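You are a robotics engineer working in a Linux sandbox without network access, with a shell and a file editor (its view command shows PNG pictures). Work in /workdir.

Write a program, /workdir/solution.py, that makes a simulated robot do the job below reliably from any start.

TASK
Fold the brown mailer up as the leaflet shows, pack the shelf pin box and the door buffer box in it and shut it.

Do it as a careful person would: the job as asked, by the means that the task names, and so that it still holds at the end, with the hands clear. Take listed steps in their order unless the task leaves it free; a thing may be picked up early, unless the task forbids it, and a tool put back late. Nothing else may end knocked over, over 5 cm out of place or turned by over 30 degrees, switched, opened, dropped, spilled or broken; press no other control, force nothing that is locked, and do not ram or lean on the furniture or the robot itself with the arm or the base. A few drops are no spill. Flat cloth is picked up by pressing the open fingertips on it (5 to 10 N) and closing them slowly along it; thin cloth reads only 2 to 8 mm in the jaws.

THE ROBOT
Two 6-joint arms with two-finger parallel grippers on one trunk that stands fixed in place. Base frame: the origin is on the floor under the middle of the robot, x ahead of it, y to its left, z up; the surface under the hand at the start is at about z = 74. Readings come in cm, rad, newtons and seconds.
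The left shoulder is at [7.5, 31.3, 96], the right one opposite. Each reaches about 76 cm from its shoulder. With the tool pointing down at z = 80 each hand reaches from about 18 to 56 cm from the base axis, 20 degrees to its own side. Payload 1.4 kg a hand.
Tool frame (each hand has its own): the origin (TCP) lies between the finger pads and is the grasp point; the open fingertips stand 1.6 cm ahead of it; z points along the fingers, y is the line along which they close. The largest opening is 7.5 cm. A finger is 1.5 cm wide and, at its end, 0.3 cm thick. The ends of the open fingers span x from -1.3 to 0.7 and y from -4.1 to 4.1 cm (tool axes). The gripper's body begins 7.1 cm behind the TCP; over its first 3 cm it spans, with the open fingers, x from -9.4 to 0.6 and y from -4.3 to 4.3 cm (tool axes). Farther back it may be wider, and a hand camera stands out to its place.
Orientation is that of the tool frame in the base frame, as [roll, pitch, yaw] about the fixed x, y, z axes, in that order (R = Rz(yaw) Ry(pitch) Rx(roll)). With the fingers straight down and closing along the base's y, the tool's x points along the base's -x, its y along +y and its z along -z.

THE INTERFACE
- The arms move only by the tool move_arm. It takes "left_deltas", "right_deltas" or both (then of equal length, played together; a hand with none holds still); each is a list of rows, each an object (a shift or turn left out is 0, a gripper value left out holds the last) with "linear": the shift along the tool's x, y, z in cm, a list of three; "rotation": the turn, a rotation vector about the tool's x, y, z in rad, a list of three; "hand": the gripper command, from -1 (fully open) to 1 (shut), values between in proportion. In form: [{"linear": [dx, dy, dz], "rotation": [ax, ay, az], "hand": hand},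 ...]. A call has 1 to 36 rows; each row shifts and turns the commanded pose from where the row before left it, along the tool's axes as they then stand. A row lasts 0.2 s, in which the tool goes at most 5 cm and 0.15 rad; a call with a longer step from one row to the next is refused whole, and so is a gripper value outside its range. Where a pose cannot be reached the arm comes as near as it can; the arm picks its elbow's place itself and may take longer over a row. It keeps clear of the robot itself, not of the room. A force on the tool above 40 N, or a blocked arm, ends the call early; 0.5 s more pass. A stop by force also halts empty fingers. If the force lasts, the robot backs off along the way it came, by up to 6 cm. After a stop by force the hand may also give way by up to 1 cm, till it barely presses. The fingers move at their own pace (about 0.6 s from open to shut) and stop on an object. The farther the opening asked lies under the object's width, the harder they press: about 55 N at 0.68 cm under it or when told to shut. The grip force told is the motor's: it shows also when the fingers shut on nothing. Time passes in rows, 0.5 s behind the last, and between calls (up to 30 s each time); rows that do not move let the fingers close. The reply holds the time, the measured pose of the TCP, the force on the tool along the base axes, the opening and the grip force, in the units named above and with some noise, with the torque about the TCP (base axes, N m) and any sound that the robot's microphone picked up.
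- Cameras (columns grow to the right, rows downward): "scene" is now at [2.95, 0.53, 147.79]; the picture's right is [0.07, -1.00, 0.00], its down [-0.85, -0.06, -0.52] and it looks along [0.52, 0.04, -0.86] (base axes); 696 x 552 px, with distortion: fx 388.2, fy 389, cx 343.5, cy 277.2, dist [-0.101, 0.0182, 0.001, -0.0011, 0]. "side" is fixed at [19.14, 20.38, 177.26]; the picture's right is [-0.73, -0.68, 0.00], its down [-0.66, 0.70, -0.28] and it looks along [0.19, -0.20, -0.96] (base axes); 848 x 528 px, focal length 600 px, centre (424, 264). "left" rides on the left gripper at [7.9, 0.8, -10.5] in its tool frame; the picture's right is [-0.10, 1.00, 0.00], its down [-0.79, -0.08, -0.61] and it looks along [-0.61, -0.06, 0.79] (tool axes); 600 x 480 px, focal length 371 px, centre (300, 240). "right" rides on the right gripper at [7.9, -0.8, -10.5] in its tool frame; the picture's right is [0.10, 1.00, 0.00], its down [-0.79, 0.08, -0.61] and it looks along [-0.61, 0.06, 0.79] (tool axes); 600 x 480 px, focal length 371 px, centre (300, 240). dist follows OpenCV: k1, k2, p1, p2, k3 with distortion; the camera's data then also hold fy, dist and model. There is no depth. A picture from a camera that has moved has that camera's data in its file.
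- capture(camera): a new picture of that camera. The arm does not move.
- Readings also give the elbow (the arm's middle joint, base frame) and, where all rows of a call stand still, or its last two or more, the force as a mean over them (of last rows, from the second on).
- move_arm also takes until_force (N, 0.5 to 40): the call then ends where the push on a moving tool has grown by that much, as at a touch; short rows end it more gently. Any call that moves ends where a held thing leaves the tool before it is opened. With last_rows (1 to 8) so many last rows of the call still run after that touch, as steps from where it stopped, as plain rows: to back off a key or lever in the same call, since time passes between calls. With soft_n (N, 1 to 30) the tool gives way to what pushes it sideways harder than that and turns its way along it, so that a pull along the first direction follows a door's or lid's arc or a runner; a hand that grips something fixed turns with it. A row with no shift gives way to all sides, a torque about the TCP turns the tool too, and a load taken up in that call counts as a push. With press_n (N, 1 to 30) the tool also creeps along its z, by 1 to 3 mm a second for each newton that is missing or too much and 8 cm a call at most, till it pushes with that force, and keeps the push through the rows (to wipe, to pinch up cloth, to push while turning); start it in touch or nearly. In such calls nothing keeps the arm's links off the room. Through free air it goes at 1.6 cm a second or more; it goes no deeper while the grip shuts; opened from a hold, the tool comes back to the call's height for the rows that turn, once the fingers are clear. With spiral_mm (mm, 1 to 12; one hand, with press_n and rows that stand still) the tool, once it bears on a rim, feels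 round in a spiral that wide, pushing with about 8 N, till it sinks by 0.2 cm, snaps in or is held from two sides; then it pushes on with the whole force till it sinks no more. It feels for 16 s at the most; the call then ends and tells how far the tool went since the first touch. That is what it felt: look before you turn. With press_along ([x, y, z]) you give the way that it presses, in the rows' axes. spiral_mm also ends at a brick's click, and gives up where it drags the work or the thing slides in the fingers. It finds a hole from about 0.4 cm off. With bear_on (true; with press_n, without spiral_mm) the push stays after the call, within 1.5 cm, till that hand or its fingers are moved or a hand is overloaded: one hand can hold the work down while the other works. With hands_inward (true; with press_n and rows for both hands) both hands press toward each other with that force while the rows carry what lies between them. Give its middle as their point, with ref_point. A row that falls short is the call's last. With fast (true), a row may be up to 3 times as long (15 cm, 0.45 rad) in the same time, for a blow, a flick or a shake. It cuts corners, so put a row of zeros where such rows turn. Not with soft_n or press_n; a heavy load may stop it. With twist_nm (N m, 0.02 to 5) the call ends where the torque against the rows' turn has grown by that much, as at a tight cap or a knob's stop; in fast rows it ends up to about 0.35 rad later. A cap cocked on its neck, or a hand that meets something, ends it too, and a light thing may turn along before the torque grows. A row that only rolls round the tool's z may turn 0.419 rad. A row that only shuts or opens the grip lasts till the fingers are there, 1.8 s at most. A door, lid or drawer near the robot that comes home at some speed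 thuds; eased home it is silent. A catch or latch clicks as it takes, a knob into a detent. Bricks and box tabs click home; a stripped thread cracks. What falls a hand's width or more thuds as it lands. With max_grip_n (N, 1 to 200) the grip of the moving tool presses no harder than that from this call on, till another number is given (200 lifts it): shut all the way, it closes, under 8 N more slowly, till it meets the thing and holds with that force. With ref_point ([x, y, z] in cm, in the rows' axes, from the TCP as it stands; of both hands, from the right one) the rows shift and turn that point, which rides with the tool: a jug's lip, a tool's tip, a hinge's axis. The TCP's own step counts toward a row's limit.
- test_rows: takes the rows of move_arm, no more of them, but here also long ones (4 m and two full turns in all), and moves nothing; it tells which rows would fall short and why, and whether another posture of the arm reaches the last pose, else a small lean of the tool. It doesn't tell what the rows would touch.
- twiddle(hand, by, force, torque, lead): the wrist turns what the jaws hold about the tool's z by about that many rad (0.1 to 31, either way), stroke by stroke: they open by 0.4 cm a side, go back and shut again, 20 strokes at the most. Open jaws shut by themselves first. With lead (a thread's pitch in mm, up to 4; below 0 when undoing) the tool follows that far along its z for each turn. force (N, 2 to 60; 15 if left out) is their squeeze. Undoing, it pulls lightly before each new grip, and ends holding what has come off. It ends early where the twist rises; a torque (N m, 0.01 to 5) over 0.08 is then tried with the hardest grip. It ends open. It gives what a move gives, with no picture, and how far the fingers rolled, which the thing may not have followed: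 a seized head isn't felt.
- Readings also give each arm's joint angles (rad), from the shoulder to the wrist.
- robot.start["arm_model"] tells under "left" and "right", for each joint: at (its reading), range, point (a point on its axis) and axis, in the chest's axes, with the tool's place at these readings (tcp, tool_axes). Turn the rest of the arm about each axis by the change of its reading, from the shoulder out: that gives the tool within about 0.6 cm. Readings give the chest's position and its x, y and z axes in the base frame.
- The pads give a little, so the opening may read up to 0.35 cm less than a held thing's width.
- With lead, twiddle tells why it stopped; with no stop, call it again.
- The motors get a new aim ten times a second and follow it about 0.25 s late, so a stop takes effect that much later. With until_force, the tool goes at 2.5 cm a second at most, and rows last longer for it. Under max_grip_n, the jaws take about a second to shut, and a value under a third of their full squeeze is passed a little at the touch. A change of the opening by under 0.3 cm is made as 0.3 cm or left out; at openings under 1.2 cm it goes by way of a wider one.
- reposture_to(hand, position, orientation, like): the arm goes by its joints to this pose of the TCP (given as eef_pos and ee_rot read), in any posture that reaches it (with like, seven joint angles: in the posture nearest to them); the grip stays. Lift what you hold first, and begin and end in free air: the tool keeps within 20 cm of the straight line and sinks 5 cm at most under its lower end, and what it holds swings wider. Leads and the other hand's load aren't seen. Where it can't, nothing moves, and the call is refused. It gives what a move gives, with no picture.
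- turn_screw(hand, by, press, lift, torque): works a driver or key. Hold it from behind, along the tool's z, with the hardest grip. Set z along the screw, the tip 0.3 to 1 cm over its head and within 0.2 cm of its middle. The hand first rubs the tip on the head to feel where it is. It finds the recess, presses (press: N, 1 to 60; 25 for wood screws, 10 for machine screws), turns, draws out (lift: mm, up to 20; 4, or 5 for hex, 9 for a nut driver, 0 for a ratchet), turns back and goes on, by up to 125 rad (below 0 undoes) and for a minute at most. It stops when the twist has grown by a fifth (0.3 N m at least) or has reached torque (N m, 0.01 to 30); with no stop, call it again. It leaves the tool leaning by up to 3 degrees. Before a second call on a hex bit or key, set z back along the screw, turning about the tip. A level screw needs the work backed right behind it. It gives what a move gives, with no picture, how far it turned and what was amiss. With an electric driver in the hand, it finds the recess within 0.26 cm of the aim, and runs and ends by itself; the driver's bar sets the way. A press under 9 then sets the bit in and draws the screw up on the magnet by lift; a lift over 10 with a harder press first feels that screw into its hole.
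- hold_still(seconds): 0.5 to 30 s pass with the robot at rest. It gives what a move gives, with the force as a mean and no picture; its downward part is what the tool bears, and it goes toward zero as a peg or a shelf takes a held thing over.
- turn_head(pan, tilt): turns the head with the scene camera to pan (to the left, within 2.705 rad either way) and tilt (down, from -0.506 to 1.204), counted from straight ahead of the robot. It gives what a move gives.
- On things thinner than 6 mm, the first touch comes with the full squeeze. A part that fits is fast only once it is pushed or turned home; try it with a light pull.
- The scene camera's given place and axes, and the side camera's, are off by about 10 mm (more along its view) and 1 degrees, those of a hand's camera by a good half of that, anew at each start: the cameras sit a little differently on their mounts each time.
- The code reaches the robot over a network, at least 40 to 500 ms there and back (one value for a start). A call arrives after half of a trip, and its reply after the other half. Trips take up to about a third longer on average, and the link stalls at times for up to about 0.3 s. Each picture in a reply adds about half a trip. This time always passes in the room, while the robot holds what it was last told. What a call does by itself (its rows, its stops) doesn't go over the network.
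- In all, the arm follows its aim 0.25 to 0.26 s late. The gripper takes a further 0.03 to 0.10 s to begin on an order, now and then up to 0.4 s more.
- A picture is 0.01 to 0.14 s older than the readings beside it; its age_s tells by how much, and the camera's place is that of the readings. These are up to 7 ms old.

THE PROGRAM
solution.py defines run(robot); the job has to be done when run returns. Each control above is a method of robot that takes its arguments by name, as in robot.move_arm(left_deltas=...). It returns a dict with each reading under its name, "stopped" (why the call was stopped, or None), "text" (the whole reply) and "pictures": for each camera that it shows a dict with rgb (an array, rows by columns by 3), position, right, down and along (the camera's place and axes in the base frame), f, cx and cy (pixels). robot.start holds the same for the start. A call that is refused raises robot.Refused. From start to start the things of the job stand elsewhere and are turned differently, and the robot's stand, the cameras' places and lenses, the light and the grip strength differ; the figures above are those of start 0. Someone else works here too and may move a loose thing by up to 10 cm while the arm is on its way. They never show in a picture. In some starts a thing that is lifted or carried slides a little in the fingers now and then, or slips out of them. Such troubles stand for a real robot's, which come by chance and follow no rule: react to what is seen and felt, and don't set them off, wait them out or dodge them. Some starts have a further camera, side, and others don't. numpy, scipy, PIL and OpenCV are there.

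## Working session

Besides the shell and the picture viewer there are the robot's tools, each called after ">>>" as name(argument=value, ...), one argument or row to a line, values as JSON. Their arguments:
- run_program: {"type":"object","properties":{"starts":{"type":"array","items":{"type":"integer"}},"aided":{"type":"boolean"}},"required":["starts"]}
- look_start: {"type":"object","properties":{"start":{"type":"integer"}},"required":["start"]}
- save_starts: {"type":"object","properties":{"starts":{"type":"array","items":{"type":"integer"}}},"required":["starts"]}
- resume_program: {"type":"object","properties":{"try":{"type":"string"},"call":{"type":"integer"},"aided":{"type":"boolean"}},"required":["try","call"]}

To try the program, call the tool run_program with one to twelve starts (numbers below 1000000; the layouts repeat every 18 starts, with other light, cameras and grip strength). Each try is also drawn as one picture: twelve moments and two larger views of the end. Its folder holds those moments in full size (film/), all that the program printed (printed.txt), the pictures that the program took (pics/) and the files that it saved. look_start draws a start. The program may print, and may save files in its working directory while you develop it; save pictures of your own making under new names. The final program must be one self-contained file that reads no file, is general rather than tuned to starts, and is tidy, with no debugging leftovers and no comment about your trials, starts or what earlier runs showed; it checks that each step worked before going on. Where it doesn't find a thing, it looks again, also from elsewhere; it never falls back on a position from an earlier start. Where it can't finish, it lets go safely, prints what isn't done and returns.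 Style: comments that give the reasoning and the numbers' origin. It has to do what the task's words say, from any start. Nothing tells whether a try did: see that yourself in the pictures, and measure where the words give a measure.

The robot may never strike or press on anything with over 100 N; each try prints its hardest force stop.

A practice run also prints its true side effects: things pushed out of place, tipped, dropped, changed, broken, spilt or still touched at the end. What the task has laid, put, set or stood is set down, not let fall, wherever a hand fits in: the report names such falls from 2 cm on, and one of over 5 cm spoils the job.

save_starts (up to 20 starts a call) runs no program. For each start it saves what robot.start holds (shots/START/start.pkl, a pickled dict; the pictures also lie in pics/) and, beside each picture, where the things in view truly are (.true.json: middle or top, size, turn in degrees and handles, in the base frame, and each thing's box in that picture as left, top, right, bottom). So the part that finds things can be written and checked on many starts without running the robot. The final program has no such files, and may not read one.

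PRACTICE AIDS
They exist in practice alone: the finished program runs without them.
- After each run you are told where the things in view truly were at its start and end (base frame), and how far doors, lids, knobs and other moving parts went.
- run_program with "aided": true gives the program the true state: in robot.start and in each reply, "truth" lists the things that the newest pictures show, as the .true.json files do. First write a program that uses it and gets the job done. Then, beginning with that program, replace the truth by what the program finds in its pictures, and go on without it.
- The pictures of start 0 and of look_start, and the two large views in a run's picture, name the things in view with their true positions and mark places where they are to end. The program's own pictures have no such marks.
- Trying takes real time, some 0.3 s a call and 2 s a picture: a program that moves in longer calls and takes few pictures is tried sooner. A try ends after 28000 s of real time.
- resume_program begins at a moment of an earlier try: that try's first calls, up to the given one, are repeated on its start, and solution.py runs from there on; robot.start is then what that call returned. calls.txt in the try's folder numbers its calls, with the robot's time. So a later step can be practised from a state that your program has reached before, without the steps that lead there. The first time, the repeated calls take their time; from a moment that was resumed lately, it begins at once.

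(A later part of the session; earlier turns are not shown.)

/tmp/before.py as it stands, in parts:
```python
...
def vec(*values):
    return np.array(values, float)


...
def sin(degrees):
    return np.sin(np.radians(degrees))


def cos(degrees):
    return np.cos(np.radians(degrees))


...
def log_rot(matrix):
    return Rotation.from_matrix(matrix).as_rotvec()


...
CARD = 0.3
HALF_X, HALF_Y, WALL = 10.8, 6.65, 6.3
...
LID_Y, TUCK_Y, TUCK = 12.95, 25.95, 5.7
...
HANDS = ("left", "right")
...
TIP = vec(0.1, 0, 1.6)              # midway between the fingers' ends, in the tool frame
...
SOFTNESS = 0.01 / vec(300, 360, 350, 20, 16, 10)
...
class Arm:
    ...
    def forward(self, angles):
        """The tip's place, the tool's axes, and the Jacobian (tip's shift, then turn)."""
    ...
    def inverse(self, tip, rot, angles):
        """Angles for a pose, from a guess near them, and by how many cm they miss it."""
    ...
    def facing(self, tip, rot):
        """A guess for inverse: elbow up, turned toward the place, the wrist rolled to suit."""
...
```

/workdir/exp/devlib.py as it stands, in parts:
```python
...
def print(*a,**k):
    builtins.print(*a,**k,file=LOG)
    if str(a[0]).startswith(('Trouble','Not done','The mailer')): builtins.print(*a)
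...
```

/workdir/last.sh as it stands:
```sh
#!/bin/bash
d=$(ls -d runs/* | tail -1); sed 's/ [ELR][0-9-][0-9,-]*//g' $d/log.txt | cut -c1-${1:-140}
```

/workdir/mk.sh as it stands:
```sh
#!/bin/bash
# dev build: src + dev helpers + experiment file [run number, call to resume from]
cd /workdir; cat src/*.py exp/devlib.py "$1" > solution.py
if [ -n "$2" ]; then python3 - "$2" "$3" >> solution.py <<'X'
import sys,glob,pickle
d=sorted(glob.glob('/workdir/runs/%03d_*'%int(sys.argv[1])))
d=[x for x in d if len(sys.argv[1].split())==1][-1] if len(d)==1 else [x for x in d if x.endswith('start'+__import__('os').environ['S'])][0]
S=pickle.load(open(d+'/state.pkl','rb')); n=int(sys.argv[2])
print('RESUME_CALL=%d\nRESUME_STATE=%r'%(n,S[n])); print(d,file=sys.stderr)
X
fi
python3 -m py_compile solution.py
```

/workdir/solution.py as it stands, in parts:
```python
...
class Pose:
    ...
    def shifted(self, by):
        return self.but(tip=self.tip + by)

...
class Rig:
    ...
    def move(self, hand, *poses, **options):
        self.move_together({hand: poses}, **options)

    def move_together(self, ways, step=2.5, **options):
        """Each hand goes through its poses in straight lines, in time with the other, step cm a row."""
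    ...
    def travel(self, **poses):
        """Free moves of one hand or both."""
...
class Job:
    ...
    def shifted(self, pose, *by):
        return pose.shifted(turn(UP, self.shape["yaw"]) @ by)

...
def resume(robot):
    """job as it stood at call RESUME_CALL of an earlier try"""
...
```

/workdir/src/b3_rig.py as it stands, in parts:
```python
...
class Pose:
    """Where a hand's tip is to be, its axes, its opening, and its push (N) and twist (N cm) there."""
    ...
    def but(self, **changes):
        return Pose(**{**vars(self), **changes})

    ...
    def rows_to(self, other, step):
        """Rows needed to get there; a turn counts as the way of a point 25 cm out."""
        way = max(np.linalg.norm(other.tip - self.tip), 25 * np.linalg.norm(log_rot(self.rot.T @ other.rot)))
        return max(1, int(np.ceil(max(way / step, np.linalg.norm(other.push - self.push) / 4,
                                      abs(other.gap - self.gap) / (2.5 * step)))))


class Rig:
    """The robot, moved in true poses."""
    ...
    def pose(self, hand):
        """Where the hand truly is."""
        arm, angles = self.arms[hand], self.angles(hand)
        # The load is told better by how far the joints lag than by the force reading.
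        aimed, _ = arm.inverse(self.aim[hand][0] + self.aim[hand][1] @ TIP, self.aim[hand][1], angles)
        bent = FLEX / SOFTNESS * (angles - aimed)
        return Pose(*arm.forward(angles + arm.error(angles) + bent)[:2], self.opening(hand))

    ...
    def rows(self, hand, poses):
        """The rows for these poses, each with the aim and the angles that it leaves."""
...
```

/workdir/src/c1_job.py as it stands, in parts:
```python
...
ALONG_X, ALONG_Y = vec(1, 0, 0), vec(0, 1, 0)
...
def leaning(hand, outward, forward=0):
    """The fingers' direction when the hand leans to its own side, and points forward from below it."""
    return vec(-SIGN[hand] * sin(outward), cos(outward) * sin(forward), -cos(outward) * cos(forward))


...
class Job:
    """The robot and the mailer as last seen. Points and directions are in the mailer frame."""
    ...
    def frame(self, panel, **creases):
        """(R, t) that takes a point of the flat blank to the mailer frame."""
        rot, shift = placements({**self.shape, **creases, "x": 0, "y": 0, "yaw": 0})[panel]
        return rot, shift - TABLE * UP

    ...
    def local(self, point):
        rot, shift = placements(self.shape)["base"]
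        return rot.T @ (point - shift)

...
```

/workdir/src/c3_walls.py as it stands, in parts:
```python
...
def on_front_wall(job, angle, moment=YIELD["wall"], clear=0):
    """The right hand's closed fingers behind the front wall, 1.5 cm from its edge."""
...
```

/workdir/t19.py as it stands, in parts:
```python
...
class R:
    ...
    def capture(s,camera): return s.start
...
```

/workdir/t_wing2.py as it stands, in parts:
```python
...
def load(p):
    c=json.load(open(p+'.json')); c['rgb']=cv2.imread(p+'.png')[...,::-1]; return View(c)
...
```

```bash
cd /workdir && cat > t_lead.py <<'E'
import pickle,glob,sys
exec(''.join(open(f).read() for f in sorted(glob.glob('src/*.py'))))
np.set_printoptions(precision=2,suppress=True,linewidth=160)
start=pickle.load(open('shots/0/start.pkl','rb'))
class R: pass
r=R(); r.start=start
rig=Rig(r); job=Job(rig)
S=pickle.load(open('runs/115_start144748/state.pkl','rb')); d=pickle.loads(S[374])
for h in HANDS: rig.arms[h].zero=d['zero'][h]
rig.aim=d['aim']; rig.guess=d['guess']; rig.goal={h:Pose(**g) for h,g in d['goal'].items()}; vars(job).update(d['job'])
def lead(h,pose):
    arm=rig.arms[h]; q,_=arm.inverse(pose.tip,pose.rot,arm.facing(pose.tip,pose.rot))
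    l=(SOFTNESS)*(arm.forward(q)[2].T@np.r_[pose.push,pose.twist])
    t0,r0,_=arm.forward(q); t1,r1,_=arm.forward(q+l)
    return 'F%s lead %.2f cm %.3f rad q%s'%(job.local(pose.push)-job.local(0*pose.push),np.linalg.norm(t1-r1@TIP-t0+r0@TIP),np.linalg.norm(log_rot(r0.T@r1)),l)
depth,gap=3.3,6
def at(lid, tuck, forward=18, rubbing=5):
    rot, shift = job.frame("tuck", lid=lid, tuck=tuck)
    tip = rot @ vec(0.6, TUCK_Y + depth, 0) + shift
    moments = vec(0.5 * (lid - 52), 0.4 * (tuck - 55) + rubbing)
    levers = np.array([tip - vec(0, HALF_Y, WALL), depth * rot[:, 1]])
    push = np.linalg.solve(levers[:, :0:-1] * [-1, 1], moments)
    across = vec(0, cos(forward), sin(forward))
    return job.pose(tip + across * gap / 2, leaning("right", 28, forward), ALONG_X, gap, (0, *push))
stop = job.pose((1.5, HALF_Y + 0.55, 4.5), leaning("left", 51, -8), -ALONG_X)
last=None
for a in ((64,55),(64, 62), (63, 72, 16), (57, 85, 10), (53, 100, 1), (53, 116, -6), (61, 116, 2),(69, 109, 10, -3),(72,105,13,-5)):
    p=at(*a); print(a,last and last.rows_to(p,.3),'R',lead('right',p)); print('        L',lead('left',stop.but(push=-p.push*[1,1,0]))); last=p
print('sweep',lead('left',job.pose((-3.5, 1.6, CARD), leaning("left", 37), -ALONG_X,push=(0,-9,-23))))
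print('sweepR',lead('right',on_front_wall(job,142,60)),lead('right',on_front_wall(job,100)))
E
python3 t_lead.py
```

```text
(64, 55) None R F[ 0.    1.55 -0.87] lead 0.34 cm 0.016 rad q[-0.    0.   -0.   -0.01  0.01 -0.01]
        L F[ 0.   -1.55  0.  ] lead 0.50 cm 0.025 rad q[ 0.    0.    0.    0.02 -0.01  0.01]
(64, 62) 2 R F[ 0.    2.49 -1.11] lead 0.58 cm 0.026 rad q[-0.    0.   -0.   -0.01  0.02 -0.01]
        L F[ 0.   -2.49  0.  ] lead 0.79 cm 0.040 rad q[ 0.    0.    0.    0.03 -0.01  0.01]
(63, 72, 16) 3 R F[ 0.    3.67 -1.39] lead 0.92 cm 0.041 rad q[-0.    0.   -0.   -0.02  0.03 -0.01]
        L F[ 0.   -3.67  0.  ] lead 1.17 cm 0.059 rad q[ 0.    0.    0.    0.04 -0.02  0.02]
(57, 85, 10) 9 R F[ 0.    4.98 -1.99] lead 1.37 cm 0.061 rad q[-0.01  0.   -0.   -0.03  0.04 -0.02]
        L F[ 0.   -4.98  0.  ] lead 1.58 cm 0.080 rad q[ 0.    0.    0.    0.05 -0.03  0.02]
(53, 100, 1) 14 R F[ 0.    6.41 -2.76] lead 1.96 cm 0.088 rad q[-0.01  0.   -0.   -0.05  0.06 -0.03]
        L F[ 0.   -6.41  0.  ] lead 2.03 cm 0.103 rad q[ 0.01  0.    0.01  0.07 -0.03  0.03]
(53, 116, -6) 11 R F[ 0.    8.37 -3.62] lead 2.74 cm 0.123 rad q[-0.01  0.   -0.   -0.07  0.08 -0.04]
        L F[ 0.   -8.37  0.  ] lead 2.64 cm 0.135 rad q[ 0.01  0.    0.01  0.09 -0.04  0.04]
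(61, 116, 2) 12 R F[ 0.    8.78 -2.76] lead 2.76 cm 0.121 rad q[-0.01  0.   -0.   -0.07  0.08 -0.04]
        L F[ 0.   -8.78  0.  ] lead 2.77 cm 0.141 rad q[ 0.01  0.    0.01  0.09 -0.05  0.04]
(69, 109, 10, -3) 12 R F[ 0.    5.59 -1.37] lead 1.67 cm 0.073 rad q[-0.01  0.   -0.   -0.04  0.05 -0.02]
        L F[ 0.   -5.59  0.  ] lead 1.77 cm 0.090 rad q[ 0.01  0.    0.01  0.06 -0.03  0.02]
(72, 105, 13, -5) 5 R F[ 0.    4.49 -1.1 ] lead 1.30 cm 0.056 rad q[-0.    0.   -0.   -0.03  0.04 -0.02]
        L F[ 0.   -4.49  0.  ] lead 1.43 cm 0.072 rad q[ 0.    0.    0.    0.05 -0.02  0.02]
sweep F[  0.  -9. -23.] lead 6.03 cm 0.242 rad q[0.01 0.03 0.03 0.16 0.04 0.04]
sweepR F[ 0.    7.7  -9.85] lead 2.20 cm 0.108 rad q[-0.01  0.01 -0.   -0.04  0.09 -0.03] F[ 0.    8.62 -1.52] lead 2.86 cm 0.129 rad q[-0.01 -0.   -0.01 -0.07  0.08 -0.04]
```

```bash
cd /workdir && cat > exp/k.py <<'E'
Z,BACK=4.5,-8
def run(robot):
    job=resume(robot); rig, depth, gap = job.rig, 3.3, 6
    def at(lid, tuck, forward=18, rubbing=5):
        rot, shift = job.frame("tuck", lid=lid, tuck=tuck)
        tip = rot @ vec(0.6, TUCK_Y + depth, 0) + shift
        moments = vec(0.5 * (lid - 52), 0.4 * (tuck - 55) + rubbing)
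        levers = np.array([tip - vec(0, HALF_Y, WALL), depth * rot[:, 1]])
        push = np.linalg.solve(levers[:, :0:-1] * [-1, 1], moments)
        across = vec(0, cos(forward), sin(forward))
        return job.pose(tip + across * gap / 2, leaning("right", 28, forward), ALONG_X, gap, (0, *push))
    def steer(*poses):
        rig.move_together({"right": poses, "left": [stop.but(push=-pose.push * [1, 1, 0]) for pose in poses]}, step=0.3)
    stop = job.pose((1.5, HALF_Y + 0.55, Z), leaning("left", 51, BACK), -ALONG_X)
    rig.travel(left=job.shifted(stop, -2, 1.2, 6))
    rig.move("left", job.shifted(stop, 0, 1.2, 0), stop, step=1.2)
    with suppress(Stopped):
        steer(*[at(*a) for a in ((64, 62), (63, 72, 16), (57, 85, 10), (53, 100, 1), (53, 111.6, -4.1))])
        for c in ('scene','left'): robot.capture(camera=c)
        for a in (53, 116, -6),(51,116,-8),(49,116,-10),(47,116,-12),(45,116,-14),(43,116,-16):
            steer(at(*a))
    for c in ('scene','left','right'): robot.capture(camera=c)
E
S=144748 ./mk.sh exp/k.py 115 372; grep -c ^RESUME_CALL solution.py
```

```text
1/workdir/runs/115_start144748
```

>>> resume_program(
  try="115_start144748",
  call=372,
  aided=true,
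)

```text
start 144748: the program ran to its end; ended at 1025 s after 6 calls; force stops 0; side effects: spares lid is still touched; spares flap is still touched; spares back is still touched; picture: runs/116_start144748/film.png
truly, at the start (base frame, cm): brown mailer middle [42.7, 14.4, 74.1], turned -114.0 degrees; shelf pin box middle [60.9, 42.1, 74.9], turned 161.0 degrees; brown mailer inside top [43.1, 14.3, 74.3], turned -114.0 degrees; door buffer box middle [36.4, -20.1, 74.9], turned 111.0 degrees; brown mailer right inner wall middle [34.2, -4.7, 74.1], turned to 0.0 degrees (shut 90.0, open 0.0); brown mailer right wall top middle [35.6, -1.5, 74.1], turned to 0.0 degrees (shut 90.0, open 0.0); brown mailer right front ear middle [28.4, 6.1, 74.1], turned to -0.0 degrees (shut 90.0, open 0.0); brown mailer right outer wall middle [37.0, 1.6, 74.1], turned to 0.0 degrees (shut 90.0, open 0.0); brown mailer right back ear middle [46.1, -1.8, 74.1], turned to 0.0 degrees (shut 90.0, open 0.0); brown mailer front wall middle [33.8, 18.4, 74.1], turned to 0.0 degrees (shut 90.0, open 0.0); brown mailer right lid wing middle [55.7, -4.6, 74.1], turned to 0.0 degrees (shut 90.0, open 0.0); brown mailer back wall middle [51.7, 10.4, 74.1], turned to -0.0 degrees (shut 90.0, open 0.0); brown mailer left front ear middle [39.4, 30.7, 74.1], turned to -0.0 degrees (shut 90.0, open 0.0); brown mailer lid middle [60.5, 6.5, 74.1], turned to -0.0 degrees (shut 90.0, open 0.0); brown mailer left inner wall middle [51.2, 33.5, 74.1], turned to 0.0 degrees (shut 90.0, open 0.0); brown mailer left wall top middle [49.8, 30.4, 74.1], turned to 0.0 degrees (shut 90.0, open 0.0)
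truly, at the end (base frame, cm): brown mailer middle [39.5, 1.5, 74.1], turned -89.0 degrees; shelf pin box middle [39.9, 5.3, 75.2], turned 180.0 degrees; door buffer box middle [40.0, -2.8, 75.2], turned -179.0 degrees; brown mailer back wall middle [46.1, 1.6, 77.3], turned to 90.9 degrees (shut 90.0, open 0.0); brown mailer tuck flap middle [34.6, 1.4, 85.3], turned to 106.3 degrees (shut 90.0, open 0.0); brown mailer lid middle [40.8, 1.5, 84.2], turned to 53.5 degrees (shut 90.0, open 0.0); brown mailer right lid wing middle [39.4, -8.2, 82.4], turned to 90.7 degrees (shut 90.0, open 0.0); brown mailer front wall middle [32.8, 1.4, 77.3], turned to 89.8 degrees (shut 90.0, open 0.0); brown mailer right back ear middle [43.2, -9.0, 77.1], turned to 89.6 degrees (shut 90.0, open 0.0); brown mailer right wall top middle [39.6, -9.0, 80.5], turned to 88.9 degrees (shut 90.0, open 0.0); brown mailer right inner wall middle [39.6, -8.7, 77.4], turned to 90.4 degrees (shut 90.0, open 0.0); brown mailer left back ear middle [43.0, 12.0, 77.1], turned to 89.6 degrees (shut 90.0, open 0.0); brown mailer left lid wing middle [39.2, 11.1, 82.4], turned to 92.2 degrees (shut 90.0, open 0.0); brown mailer right outer wall middle [39.6, -9.4, 77.3], turned to 89.6 degrees (shut 90.0, open 0.0); brown mailer right front ear middle [35.9, -9.1, 77.2], turned to 89.6 degrees (shut 90.0, open 0.0); brown mailer left inner wall middle [39.4, 11.6, 77.3], turned to 84.9 degrees (shut 90.0, open 0.0)
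truly, parts that move: brown mailer right inner wall turns from 90 (shut) to 0 (open) degrees: 0 at the start, 0 to 110.9 on the way, 90.4 at the end; brown mailer right wall top turns from 90 (shut) to 0 (open) degrees: 0 at the start, -0.1 to 99.5 on the way, 88.9 at the end; brown mailer right front ear turns from 90 (shut) to 0 (open) degrees: -0 at the start, -22.7 to 145.1 on the way, 89.6 at the end; brown mailer right outer wall turns from 90 (shut) to 0 (open) degrees: 0 at the start, 0 to 90.4 on the way, 89.6 at the end; brown mailer right back ear turns from 90 (shut) to 0 (open) degrees: 0 at the start, -17.8 to 149.7 on the way, 89.6 at the end; brown mailer front wall turns from 90 (shut) to 0 (open) degrees: 0 at the start, 0 to 144.5 on the way, 89.8 at the end; brown mailer right lid wing turns from 90 (shut) to 0 (open) degrees: 0 at the start, 0 to 165.9 on the way, 90.7 at the end; brown mailer back wall turns from 90 (shut) to 0 (open) degrees: -0 at the start, -0 to 142.7 on the way, 90.9 at the end
```

```bash
cd /workdir && ./last.sh 200; python3 - <<'E'
import glob,cv2,numpy as np
fs=sorted(glob.glob('runs/116_start144748/pics/*.png'))[-3:]
print(fs)
a=cv2.imread(fs[0])[200:380,220:454]; b=cv2.imread(fs[1]); c=cv2.imread(fs[2])
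a=cv2.resize(a,(624,480),interpolation=cv2.INTER_CUBIC)
cv2.imwrite('/tmp/blk.png',np.hstack([a,b,c]))
E
sed -i 's/^Z,BACK=.*/Z,BACK=4.8,-13/' exp/k.py; S=144748 ./mk.sh exp/k.py 115 372
```

```text
#373  l -0.3,8.2,10.0 e0.2,-0.2,-0.5 F1,0,-0 g0.00/36.2 | T 40.1 1.7 -93 f90 b91 l63 t55 W92,91
#374  l 2.0,7.8,4.2 e0.5,0.6,-0.3 F0,5,-0 g0.00/35.4 | T 39.9 1.7 -92 f90 b91 l63 t56 W92,91
   TEXT 375 stopped in row 36 (left hand): the arm was blocked (hand on something outside); the commanded pose is now the measured one
#375 steer r 1.4,-2.3,11.0 e0.0,-0.0,-0.0 F-3,1,2 g6.08/2.9 l 2.2,7.1,4.5 e0.0,-0.0,-0.0 F0,0,1 g0.00/35.4 | T 39.5 1.5 -89 f90 b91 l54 t106 W92,91
['runs/116_start144748/pics/428_scene.png', 'runs/116_start144748/pics/429_left.png', 'runs/116_start144748/pics/430_right.png']/workdir/runs/115_start144748
```

View /tmp/blk.png

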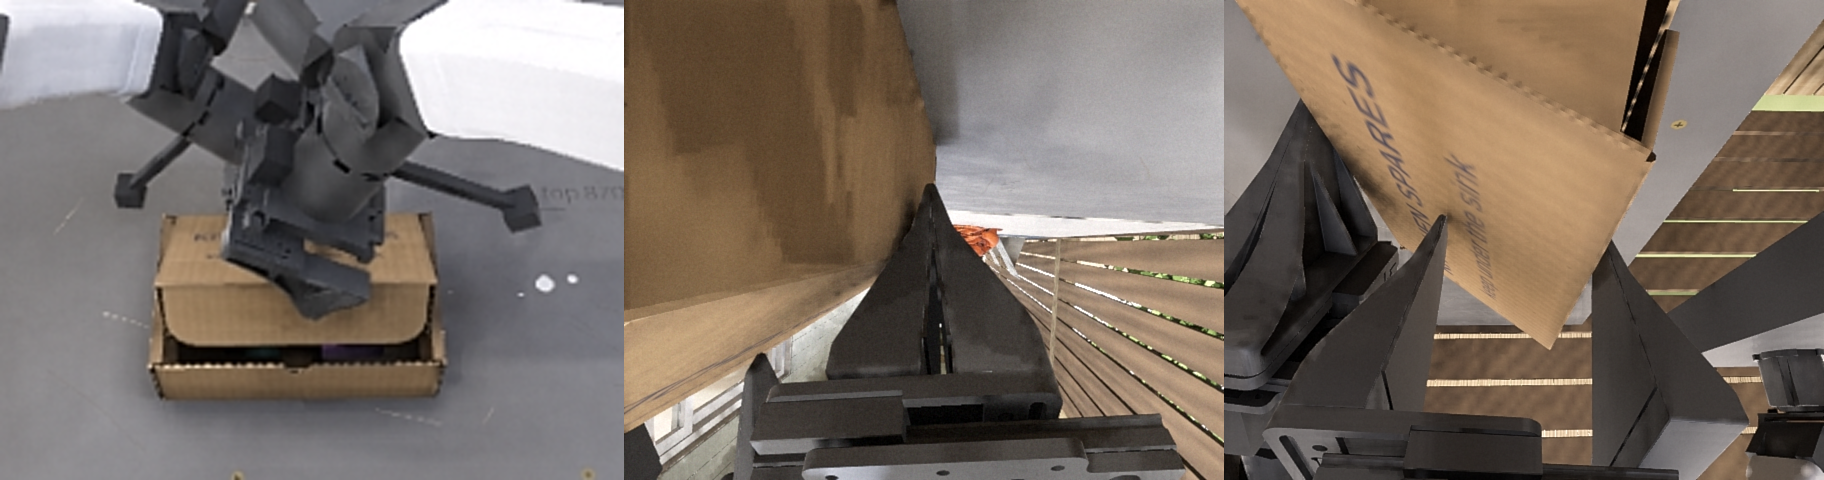

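>>> resume_program(
  try="115_start144748",
  call=372,
  aided=true,
)

```text
start 144748: the program ran to its end; ended at 1030 s after 12 calls; force stops 0; side effects: spares lid is still touched; spares flap is still touched; spares back is still touched; picture: runs/117_start144748/film.png
truly, at the start (base frame, cm): brown mailer middle [42.7, 14.4, 74.1], turned -114.0 degrees; shelf pin box middle [60.9, 42.1, 74.9], turned 161.0 degrees; brown mailer inside top [43.1, 14.3, 74.3], turned -114.0 degrees; door buffer box middle [36.4, -20.1, 74.9], turned 111.0 degrees; brown mailer right inner wall middle [34.2, -4.7, 74.1], turned to 0.0 degrees (shut 90.0, open 0.0); brown mailer right wall top middle [35.6, -1.5, 74.1], turned to 0.0 degrees (shut 90.0, open 0.0); brown mailer right front ear middle [28.4, 6.1, 74.1], turned to -0.0 degrees (shut 90.0, open 0.0); brown mailer right outer wall middle [37.0, 1.6, 74.1], turned to 0.0 degrees (shut 90.0, open 0.0); brown mailer right back ear middle [46.1, -1.8, 74.1], turned to 0.0 degrees (shut 90.0, open 0.0); brown mailer front wall middle [33.8, 18.4, 74.1], turned to 0.0 degrees (shut 90.0, open 0.0); brown mailer right lid wing middle [55.7, -4.6, 74.1], turned to 0.0 degrees (shut 90.0, open 0.0); brown mailer back wall middle [51.7, 10.4, 74.1], turned to -0.0 degrees (shut 90.0, open 0.0); brown mailer left front ear middle [39.4, 30.7, 74.1], turned to -0.0 degrees (shut 90.0, open 0.0); brown mailer lid middle [60.5, 6.5, 74.1], turned to -0.0 degrees (shut 90.0, open 0.0); brown mailer left inner wall middle [51.2, 33.5, 74.1], turned to 0.0 degrees (shut 90.0, open 0.0); brown mailer left wall top middle [49.8, 30.4, 74.1], turned to 0.0 degrees (shut 90.0, open 0.0)
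truly, at the end (base frame, cm): brown mailer middle [39.5, 1.5, 74.1], turned -89.0 degrees; shelf pin box middle [39.8, 5.3, 75.2], turned -180.0 degrees; door buffer box middle [39.9, -2.8, 75.2], turned -179.0 degrees; brown mailer back wall middle [46.0, 1.6, 77.3], turned to 91.0 degrees (shut 90.0, open 0.0); brown mailer tuck flap middle [35.1, 1.5, 85.8], turned to 113.1 degrees (shut 90.0, open 0.0); brown mailer lid middle [40.9, 1.5, 84.5], turned to 50.6 degrees (shut 90.0, open 0.0); brown mailer right lid wing middle [39.4, -8.2, 82.7], turned to 90.7 degrees (shut 90.0, open 0.0); brown mailer right wall top middle [39.6, -9.0, 80.5], turned to 88.9 degrees (shut 90.0, open 0.0); brown mailer front wall middle [32.8, 1.4, 77.3], turned to 89.8 degrees (shut 90.0, open 0.0); brown mailer left lid wing middle [39.2, 11.1, 82.7], turned to 92.2 degrees (shut 90.0, open 0.0); brown mailer right inner wall middle [39.6, -8.6, 77.4], turned to 90.4 degrees (shut 90.0, open 0.0); brown mailer right outer wall middle [39.6, -9.3, 77.3], turned to 89.6 degrees (shut 90.0, open 0.0); brown mailer left inner wall middle [39.3, 11.6, 77.3], turned to 84.9 degrees (shut 90.0, open 0.0); brown mailer left wall top middle [39.3, 12.0, 80.4], turned to 94.5 degrees (shut 90.0, open 0.0); brown mailer left outer wall middle [39.3, 12.4, 77.3], turned to 89.6 degrees (shut 90.0, open 0.0); leaflet middle [83.0, 17.2, 87.3], turned -82.0 degrees
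truly, parts that move: brown mailer right inner wall turns from 90 (shut) to 0 (open) degrees: 0 at the start, 0 to 90.4 on the way, 90.4 at the end; brown mailer right wall top turns from 90 (shut) to 0 (open) degrees: 0 at the start, 0 to 88.9 on the way, 88.9 at the end; brown mailer right front ear turns from 90 (shut) to 0 (open) degrees: -0 at the start, -0 to -0 on the way, -0 at the end; brown mailer right outer wall turns from 90 (shut) to 0 (open) degrees: 0 at the start, 0 to 89.6 on the way, 89.6 at the end; brown mailer right back ear turns from 90 (shut) to 0 (open) degrees: 0 at the start, 0 to 0 on the way, 0 at the end; brown mailer front wall turns from 90 (shut) to 0 (open) degrees: 0 at the start, 0 to 89.8 on the way, 89.8 at the end; brown mailer right lid wing turns from 90 (shut) to 0 (open) degrees: 0 at the start, 0 to 90.7 on the way, 90.7 at the end; brown mailer back wall turns from 90 (shut) to 0 (open) degrees: -0 at the start, -0 to 91.1 on the way, 91 at the end
```

```bash
cd /workdir && ./last.sh 200; python3 - <<'E'
import glob,cv2,numpy as np
fs=sorted(glob.glob('runs/117_start144748/pics/*.png'))
print(fs)
fs=fs[:2]+fs[-2:-1]
a=cv2.imread(fs[0])[150:380,190:490]; b=cv2.imread(fs[1]); c=cv2.imread(fs[2])
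a=cv2.resize(a,(624,480),interpolation=cv2.INTER_CUBIC)
cv2.imwrite('/tmp/blk.png',np.hstack([a,b,c]))
E
```

```text
#373  l -0.4,8.3,10.3 e0.1,-0.1,-0.5 F-1,-8,-1 g0.00/36.2 | T 40.1 1.7 -93 f90 b91 l63 t55 W92,91
#374  l 2.0,7.5,4.3 e0.5,0.3,-0.5 F1,7,0 g0.00/35.4 | T 40.0 1.7 -92 f90 b91 l63 t55 W92,91
#375 steer r 1.5,-2.0,10.9 e0.9,-0.2,-0.0 F4,-10,3 g6.09/3.4 l 2.1,6.7,4.5 e0.6,-0.5,-0.3 F-3,1,2 g0.00/35.3 | T 39.5 1.5 -89 f90 b91 l52 t120 W92,91
#376 steer r 1.5,-1.9,10.9 e0.9,-0.3,0.2 F4,-9,4 g6.10/2.8 l 2.1,6.6,4.5 e0.6,-0.6,-0.3 F-1,10,2 g0.00/35.6 | T 39.5 1.5 -89 f90 b91 l52 t121 W92,91
#377 steer r 1.5,-2.0,10.9 e0.9,-0.7,-0.2 F4,-10,4 g6.10/3.4 l 2.1,6.6,4.5 e0.6,-0.6,-0.3 F-0,10,4 g0.00/35.6 | T 39.5 1.5 -89 f90 b91 l51 t121 W92,91
#378 steer r 1.7,-2.0,10.9 e1.1,-0.8,-0.4 F4,-10,4 g6.10/3.4 l 2.1,6.7,4.5 e0.6,-0.5,-0.3 F-3,1,2 g0.00/35.3 | T 39.5 1.5 -89 f90 b91 l50 t121 W92,91
   TEXT 379 stopped in row 1 (left hand): the arm was blocked (hand on something outside); the commanded pose is now the measured one
#379 steer r 1.4,-1.8,11.2 e0.0,0.0,-0.0 F1,-2,0 g6.09/2.3 l 2.0,6.8,4.6 e-0.0,0.0,-0.0 F-1,-2,0 g0.00/35.8 | T 39.5 1.5 -89 f90 b91 l51 t113 W92,91
['runs/117_start144748/pics/429_scene.png', 'runs/117_start144748/pics/430_left.png', 'runs/117_start144748/pics/435_scene.png', 'runs/117_start144748/pics/436_left.png', 'runs/117_start144748/pics/437_right.png']
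```

View /tmp/blk.png

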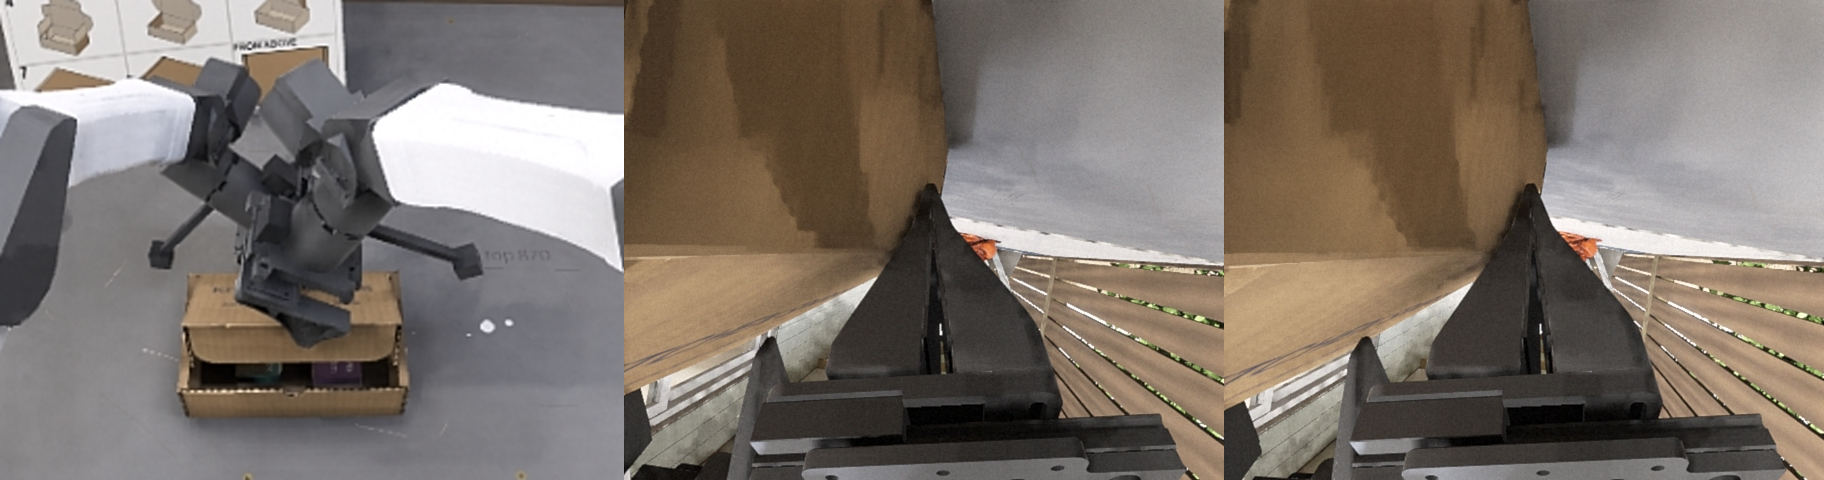

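```bash
cd /workdir && cat > exp/k.py <<'E'
Z,BACK=4.5,-8
def run(robot):
    job=resume(robot); rig, depth, gap = job.rig, 3.3, 6
    def at(lid, tuck, forward=18, rubbing=5):
        rot, shift = job.frame("tuck", lid=lid, tuck=tuck)
        tip = rot @ vec(0.6, TUCK_Y + depth, 0) + shift
        moments = vec(0.5 * (lid - 52), 0.4 * (tuck - 55) + rubbing)
        levers = np.array([tip - vec(0, HALF_Y, WALL), depth * rot[:, 1]])
        push = np.linalg.solve(levers[:, :0:-1] * [-1, 1], moments)
        across = vec(0, cos(forward), sin(forward))
        return job.pose(tip + across * gap / 2, leaning("right", 28, forward), ALONG_X, gap, (0, *push))
    def steer(*poses,step=.3):
        t=rig.reading['clock']
        try: rig.move_together({"right": poses, "left": [stop.but(push=-pose.push * [1, 1, 0]) for pose in poses]}, step=step)
        finally: print('     dt %.2f'%(rig.reading['clock']-t),[ '%.2f'%np.linalg.norm(rig.aim[h][0]-rig.reading[h+'_eef_pos']) for h in HANDS])
    stop = job.pose((1.5, HALF_Y + 0.55, Z), leaning("left", 51, BACK), -ALONG_X)
    rig.travel(left=job.shifted(stop, -2, 1.2, 6))
    rig.move("left", job.shifted(stop, 0, 1.2, 0), stop, step=1.2)
    steer(*[at(*a) for a in ((64, 62), (63, 72, 16), (57, 85, 10))])
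    with suppress(Stopped): steer(*[at(*a) for a in ((53, 100, 1), (53, 116, -6), (61, 116, 2),(69, 109, 10, -3))],step=.43)
    with suppress(Stopped): steer(*[at(*a) for a in ((61, 116, 2),(53,116,-6))],step=.43)
    for r in (5,3,7,2,9,4,11,6,13,8):
        with suppress(Stopped): steer(*[at(53,116,-6,r)]*10)
E
S=144748 ./mk.sh exp/k.py 115 372
```

```text
/workdir/runs/115_start144748
```

>>> resume_program(
  try="115_start144748",
  call=372,
  aided=true,
)

```text
start 144748: the program ran to its end; ended at 1037 s after 15 calls; force stops 0; side effects: spares lid is still touched; spares flap is still touched; spares back is still touched; picture: runs/118_start144748/film.png
truly, at the start (base frame, cm): brown mailer middle [42.7, 14.4, 74.1], turned -114.0 degrees; shelf pin box middle [60.9, 42.1, 74.9], turned 161.0 degrees; brown mailer inside top [43.1, 14.3, 74.3], turned -114.0 degrees; door buffer box middle [36.4, -20.1, 74.9], turned 111.0 degrees; brown mailer right inner wall middle [34.2, -4.7, 74.1], turned to 0.0 degrees (shut 90.0, open 0.0); brown mailer right wall top middle [35.6, -1.5, 74.1], turned to 0.0 degrees (shut 90.0, open 0.0); brown mailer right front ear middle [28.4, 6.1, 74.1], turned to -0.0 degrees (shut 90.0, open 0.0); brown mailer right outer wall middle [37.0, 1.6, 74.1], turned to 0.0 degrees (shut 90.0, open 0.0); brown mailer right back ear middle [46.1, -1.8, 74.1], turned to 0.0 degrees (shut 90.0, open 0.0); brown mailer front wall middle [33.8, 18.4, 74.1], turned to 0.0 degrees (shut 90.0, open 0.0); brown mailer right lid wing middle [55.7, -4.6, 74.1], turned to 0.0 degrees (shut 90.0, open 0.0); brown mailer back wall middle [51.7, 10.4, 74.1], turned to -0.0 degrees (shut 90.0, open 0.0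); brown mailer left front ear middle [39.4, 30.7, 74.1], turned to -0.0 degrees (shut 90.0, open 0.0); brown mailer lid middle [60.5, 6.5, 74.1], turned to -0.0 degrees (shut 90.0, open 0.0); brown mailer left inner wall middle [51.2, 33.5, 74.1], turned to 0.0 degrees (shut 90.0, open 0.0); brown mailer left wall top middle [49.8, 30.4, 74.1], turned to 0.0 degrees (shut 90.0, open 0.0)
truly, at the end (base frame, cm): brown mailer middle [39.3, 1.7, 74.2], turned -88.0 degrees; shelf pin box middle [39.7, 5.5, 75.2], turned -179.0 degrees; door buffer box middle [39.9, -2.7, 75.2], turned -177.0 degrees; brown mailer back wall middle [45.9, 1.9, 77.3], turned to 90.4 degrees (shut 90.0, open 0.0); brown mailer tuck flap middle [34.7, 1.5, 85.2], turned to 113.8 degrees (shut 90.0, open 0.0); brown mailer lid middle [40.6, 1.7, 84.2], turned to 54.2 degrees (shut 90.0, open 0.0); brown mailer right lid wing middle [39.4, -8.0, 82.4], turned to 90.7 degrees (shut 90.0, open 0.0); brown mailer right wall top middle [39.7, -8.8, 80.5], turned to 88.9 degrees (shut 90.0, open 0.0); brown mailer front wall middle [32.6, 1.4, 77.3], turned to 89.8 degrees (shut 90.0, open 0.0); brown mailer right inner wall middle [39.7, -8.5, 77.4], turned to 90.5 degrees (shut 90.0, open 0.0); brown mailer left lid wing middle [38.7, 11.3, 82.4], turned to 92.2 degrees (shut 90.0, open 0.0); brown mailer right outer wall middle [39.7, -9.2, 77.3], turned to 89.6 degrees (shut 90.0, open 0.0); brown mailer left inner wall middle [38.9, 11.8, 77.3], turned to 84.9 degrees (shut 90.0, open 0.0); brown mailer left wall top middle [38.8, 12.2, 80.4], turned to 94.4 degrees (shut 90.0, open 0.0); brown mailer left outer wall middle [38.8, 12.5, 77.3], turned to 89.6 degrees (shut 90.0, open 0.0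); leaflet middle [83.0, 17.2, 87.3], turned -82.0 degrees
truly, parts that move: brown mailer right inner wall turns from 90 (shut) to 0 (open) degrees: 0 at the start, 0 to 90.5 on the way, 90.5 at the end; brown mailer right wall top turns from 90 (shut) to 0 (open) degrees: 0 at the start, 0 to 88.9 on the way, 88.9 at the end; brown mailer right front ear turns from 90 (shut) to 0 (open) degrees: -0 at the start, -0 to -0 on the way, -0 at the end; brown mailer right outer wall turns from 90 (shut) to 0 (open) degrees: 0 at the start, 0 to 89.6 on the way, 89.6 at the end; brown mailer right back ear turns from 90 (shut) to 0 (open) degrees: 0 at the start, 0 to 0 on the way, 0 at the end; brown mailer front wall turns from 90 (shut) to 0 (open) degrees: 0 at the start, 0 to 89.8 on the way, 89.8 at the end; brown mailer right lid wing turns from 90 (shut) to 0 (open) degrees: 0 at the start, 0 to 90.7 on the way, 90.7 at the end; brown mailer back wall turns from 90 (shut) to 0 (open) degrees: -0 at the start, -0 to 90.4 on the way, 90.4 at the end
```

```bash
cd /workdir && ./last.sh 170
```

```text
#373  l -0.4,8.2,9.9 e0.1,-0.2,-0.6 F-1,-5,-1 g0.00/36.2 | T 40.1 1.7 -93 f90 b91 l63 t55 W92,91
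#374  l 2.0,7.7,4.2 e0.5,0.5,-0.3 F1,6,1 g0.00/35.4 | T 39.9 1.7 -92 f90 b91 l63 t56 W92,91
#375 steer r 1.4,-3.6,11.5 e0.8,-0.2,-0.0 F3,-8,1 g6.07/2.2 l 2.1,7.1,4.4 e0.6,-0.1,-0.1 F-0,6,3 g0.00/35.3 | T 39.5 1.6 -90 f90 b91 l56 t92 W92,91
     dt 3.50 ['1.57', '1.50']
   TEXT 376 stopped in row 16 (left hand): the arm was blocked (hand on something outside); the commanded pose is now the measured one
#376 steer r 1.3,-2.4,11.2 e-0.0,0.0,0.0 F-3,2,2 g6.08/3.0 l 2.1,7.3,4.4 e-0.0,-0.0,-0.0 F-1,3,-0 g0.00/36.2 | T 39.6 1.5 -90 f90 b91 l54 t103 W92,91
     dt 3.80 ['0.00', '0.00']
   TEXT 377 right hand out of reach, approached as far as the arm can: row 6 (row 6: the arm would meet the other arm; short by 0.5 cm and 0.035 rad)
#377 steer r 1.3,-2.0,9.7 e-0.0,0.0,0.0 F-0,-6,5 g6.12/4.0 l 1.9,6.7,4.7 e-0.0,0.0,0.0 F1,12,2 g0.00/35.6 | T 39.5 1.7 -89 f90 b91 l61 t118 W92,91
     dt 1.90 ['0.00', '0.00']
   TEXT 378 stopped in row 4 (left hand): the arm was blocked (hand on something outside); the commanded pose is now the measured one
#378 steer r 1.2,-2.5,9.8 e-0.0,-0.0,-0.0 F-2,1,4 g6.12/4.0 l 1.9,7.1,4.7 e0.0,0.0,0.0 F0,2,1 g0.00/35.8 | T 39.4 1.7 -88 f90 b91 l60 t114 W92,91
     dt 1.40 ['0.00', '0.00']
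   TEXT 379 right hand out of reach, approached as far as the arm can: row 9 (row 9: the arm would meet the other arm; short by 0.3 cm and 0.0 rad)
#379 steer r 1.3,-1.7,10.6 e0.0,-0.0,0.0 F0,-5,5 g6.10/3.6 l 1.9,6.6,4.6 e0.0,-0.0,-0.0 F0,10,2 g0.00/35.6 | T 39.4 1.7 -88 f90 b91 l55 t118 W92,91
     dt 2.70 ['0.00', '0.00']
   TEXT 380 stopped in row 1 (left hand): the arm was blocked (hand on something outside); the commanded pose is now the measured one
#380 steer r 1.2,-2.1,10.6 e-0.0,-0.0,0.0 F0,-1,2 g6.12/4.5 l 1.9,7.0,4.6 e0.0,-0.0,-0.0 F0,3,-1 g0.00/35.6 | T 39.4 1.6 -88 f90 b91 l55 t116 W92,91
     dt 0.80 ['0.00', '0.00']
   TEXT 381 right hand out of reach, approached as far as the arm can: row 3 (row 3: the arm would meet the other arm; short by 0.5 cm and 0.017 rad)
#381 steer r 1.2,-1.6,10.8 e-0.0,-0.0,-0.0 F-1,-4,4 g6.10/3.0 l 1.8,6.6,4.6 e-0.0,-0.0,-0.0 F0,11,1 g0.00/35.7 | T 39.4 1.7 -88 f90 b91 l54 t118 W92,91
     dt 1.30 ['0.00', '0.00']
   TEXT 382 stopped in row 2 (left hand): the arm was blocked (hand on something outside); the commanded pose is now the measured one
#382 steer r 1.2,-2.1,10.8 e0.0,0.0,-0.0 F1,-1,1 g6.10/3.5 l 1.8,7.1,4.6 e-0.0,0.0,0.0 F0,0,-0 g0.00/35.9 | T 39.3 1.7 -88 f90 b91 l54 t114 W92,91
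     dt 0.90 ['0.00', '0.00']
   TEXT 383 right hand out of reach, approached as far as the arm can: row 3 (row 3: the arm would meet the other arm; short by 0.6 cm and 0.017 rad)
#383 steer r 1.4,-1.7,10.7 e-0.0,-0.0,-0.0 F2,-11,3 g6.10/3.6 l 1.7,6.5,4.6 e-0.0,0.0,-0.0 F-1,2,3 g0.00/35.5 | T 39.3 1.7 -87 f90 b91 l54 t117 W92,91
     dt 1.30 ['0.00', '0.00']
   TEXT 384 left hand out of reach, approached as far as the arm can: row 1 (row 1: the arm would meet the other arm; short by 1.0 cm and 0.052 rad) right hand out of rea
#384 steer r 1.4,-1.7,10.7 e-0.0,-0.0,-0.0 F2,-9,4 g6.10/3.3 l 1.7,6.5,4.6 e-0.0,-0.0,-0.0 F-2,4,3 g0.00/35.4 | T 39.3 1.7 -87 f90 b91 l54 t117 W92,91
     dt 0.90 ['0.00', '0.00']
   TEXT 385 stopped in row 1 (left hand): the arm was blocked (hand on something outside); the commanded pose is now the measured one
#385 steer r 1.2,-2.1,10.8 e-0.0,-0.0,-0.0 F-3,2,3 g6.10/3.5 l 1.8,6.9,4.7 e0.0,0.0,0.0 F-1,-0,0 g0.00/35.8 | T 39.3 1.7 -87 f90 b91 l54 t116 W92,91
     dt 0.80 ['0.00', '0.00']
   TEXT 386 left hand out of reach, approached as far as the arm can: row 2 (row 2: the arm would meet the other arm; short by 0.3 cm and 0.017 rad)
#386 steer r 1.4,-1.7,10.7 e0.0,-0.0,-0.0 F2,-10,5 g6.10/4.0 l 1.8,6.5,4.6 e0.0,0.0,0.0 F-1,11,0 g0.00/36.0 | T 39.3 1.7 -87 f90 b91 l54 t117 W92,91
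     dt 1.10 ['0.00', '0.00']
   TEXT 387 stopped in row 2 (left hand): the arm was blocked (hand on something outside); the commanded pose is now the measured one
#387 steer r 1.2,-2.1,10.9 e-0.0,0.0,0.0 F-1,-1,2 g6.10/3.2 l 1.7,6.9,4.6 e0.0,0.0,0.0 F0,2,-2 g0.00/36.1 | T 39.2 1.7 -88 f90 b91 l54 t114 W92,91
     dt 0.90 ['0.00', '0.00']
```

```bash
cd /workdir && cat >> t_lead.py <<'E'
print()
arm=rig.arms['left']; print(arm.limits)
base=dict(job.shape)
for lean in (48,51,55,59):
  for back in (-8,-14,-20,-26,-32):
    worst=9;ld=[];which=None
    for x in (38.3,40.5,43.5):
      for y in (-2.5,0,2.5):
        for yaw in (-97,-90,-83):
            job.shape.update(x=x,y=y,yaw=yaw)
            p=job.pose((1.5, HALF_Y + 0.55, 4.8), leaning("left", lean, back), -ALONG_X,push=(0,-8.8,0))
            q,m=arm.inverse(p.tip,p.rot,arm.facing(p.tip,p.rot))
            l=(SOFTNESS)*(arm.forward(q)[2].T@np.r_[p.push,p.twist])
            mar=np.minimum(np.minimum(q,q+l)-arm.limits[0],arm.limits[1]-np.maximum(q,q+l))-(m>.05)*m/20
            if mar.min()<worst: worst=mar.min(); which=mar.argmin()
            t0,r0,_=arm.forward(q); t1,r1,_=arm.forward(q+l); ld.append(np.linalg.norm(t1-r1@TIP-t0+r0@TIP))
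    print(lean,back,'margin %.2f j%d lead %.2f'%(worst,which,np.mean(ld)),q)
E
python3 t_lead.py | tail -23; grep -h "leaflet" shots/*/pics/*scene.true.json | head -0; python3 - <<'E'
import json,glob
for s in range(18):
    for f in glob.glob(f'/workdir/shots/{s}/**/*scene.true.json',recursive=True)[:1]:
        d=json.load(open(f)); d=d if isinstance(d,list) else d.get('things',d)
        for t in d:
            if t['name']=='leaflet': print(s,t['centre'],t['yaw'],t.get('size'),end=' | ')
E
```

```text
[[-2.58 -1.54  0.03 -1.54  0.03 -2.06]
 [ 3.02  2.06  3.05  1.54  3.11  2.06]]
48 -8 margin 0.49 j3 lead 2.86 [ 0.36  0.94  1.31  0.52  0.79 -0.87]
48 -14 margin 0.03 j2 lead 2.72 [ 0.35  1.02  1.14  0.69  0.74 -0.86]
48 -20 margin -0.19 j3 lead 2.56 [ 0.34  1.13  0.94  0.88  0.7  -0.87]
48 -26 margin -0.31 j3 lead 2.38 [ 0.32  1.29  0.65  1.11  0.65 -0.88]
48 -32 margin -0.39 j3 lead 2.21 [ 0.31  1.54  0.17  1.44  0.6  -0.89]
51 -8 margin 0.54 j3 lead 2.81 [ 0.35  0.92  1.36  0.44  0.75 -0.85]
51 -14 margin 0.22 j3 lead 2.67 [ 0.34  1.    1.21  0.6   0.7  -0.84]
51 -20 margin -0.15 j3 lead 2.51 [ 0.32  1.1   1.03  0.78  0.65 -0.84]
51 -26 margin -0.28 j3 lead 2.32 [ 0.31  1.23  0.8   0.98  0.61 -0.85]
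51 -32 margin -0.38 j3 lead 2.15 [ 0.3   1.48  0.31  1.32  0.56 -0.86]
55 -8 margin 0.55 j4 lead 2.73 [ 0.33  0.91  1.43  0.33  0.69 -0.82]
55 -14 margin 0.38 j3 lead 2.60 [ 0.32  0.98  1.3   0.48  0.64 -0.81]
55 -20 margin 0.00 j2 lead 2.44 [ 0.31  1.06  1.14  0.64  0.6  -0.8 ]
55 -26 margin -0.20 j3 lead 2.26 [ 0.3   1.16  0.96  0.83  0.55 -0.8 ]
55 -32 margin -0.30 j3 lead 2.08 [ 0.29  1.3   0.7   1.04  0.51 -0.81]
59 -8 margin 0.48 j4 lead 2.65 [ 0.31  0.9   1.5   0.21  0.63 -0.78]
59 -14 margin 0.47 j4 lead 2.53 [ 0.3   0.96  1.38  0.35  0.59 -0.76]
59 -20 margin 0.16 j3 lead 2.37 [ 0.29  1.03  1.25  0.5   0.54 -0.75]
59 -26 margin -0.16 j3 lead 2.20 [ 0.28  1.12  1.09  0.66  0.5  -0.74]
59 -32 margin -0.26 j3 lead 2.02 [ 0.27  1.22  0.9   0.84  0.46 -0.74]
```

```bash
cd /workdir && cat > exp/k.py <<'E'
def run(robot):
    job=resume(robot); rig, depth, gap = job.rig, 3.3, 6
    def at(lid, tuck, forward=18, rubbing=5):
        rot, shift = job.frame("tuck", lid=lid, tuck=tuck)
        tip = rot @ vec(0.6, TUCK_Y + depth, 0) + shift
        moments = vec(0.5 * (lid - 52), 0.4 * (tuck - 55) + rubbing)
        levers = np.array([tip - vec(0, HALF_Y, WALL), depth * rot[:, 1]])
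        push = np.linalg.solve(levers[:, :0:-1] * [-1, 1], moments)
        across = vec(0, cos(forward), sin(forward))
        return job.pose(tip + across * gap / 2, leaning("right", 28, forward), ALONG_X, gap, (0, *push))
    def st(x,z,lean,back,push=vec(0,0,0)): return job.pose((x, HALF_Y + 0.55, z), leaning("left", lean, back), -ALONG_X).but(push=-push*[1,1,0])
    stop=st(1.5,4.7,55,-16)
    rig.travel(left=job.shifted(stop, -2, 1.2, 6))
    rig.move("left", job.shifted(stop, 0, 1.2, 0), stop, step=1.2)
    for cand in ((1.5,4.5,51,-8),(0,4.5,51,-8),(1.5,4.8,51,-13),(1.5,4.7,55,-10),(2.2,4.7,55,-10),(1.5,4.9,58,-12)):
        out=[]
        for a in (53,116,-6),(61,116,2):
          for d in (1,0,0),(0,-1,0),(0,0,1):
            m=None
            for k in np.arange(-1,4.1,.5):
                p=at(*a); l=job.shifted(st(*cand,p.push),*(k*vec(*d)))
                R={'right':[r[0] for r in rig.rows('right',[p])],'left':[r[0] for r in rig.rows('left',[l])]}
                n=max(map(len,R.values()))
                t=robot.test_rows(**{h+'_deltas':r+[{}]*(n-len(r)) for h,r in R.items()})['text']
                if 'other arm' in t: m=k; break
            out.append(m)
        print(cand,out)
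    print(t)
    def steer(*way):
        poses=[at(*a[1:]) for a in way]
        try: rig.move_together({"right": poses, "left": [st(1.5,4.7,55,a[0],.9*p.push) for a,p in zip(way,poses)]}, step=.3)
        finally: print('     ',[ '%.2f'%np.linalg.norm(rig.aim[h][0]-rig.reading[h+'_eef_pos']) for h in HANDS])
    with suppress(Stopped):
        for a in ((-16,64, 62), (-16,63, 72, 16), (-15,57, 85, 10),(-13,53, 100, 1), (-11,53, 116, -6), (-9,61, 116, 2),(-8,69, 109, 10, -3),(-8,72,105,13,-5)): steer(a)
E
S=144748 ./mk.sh exp/k.py 115 372
```

```text
/workdir/runs/115_start144748
```

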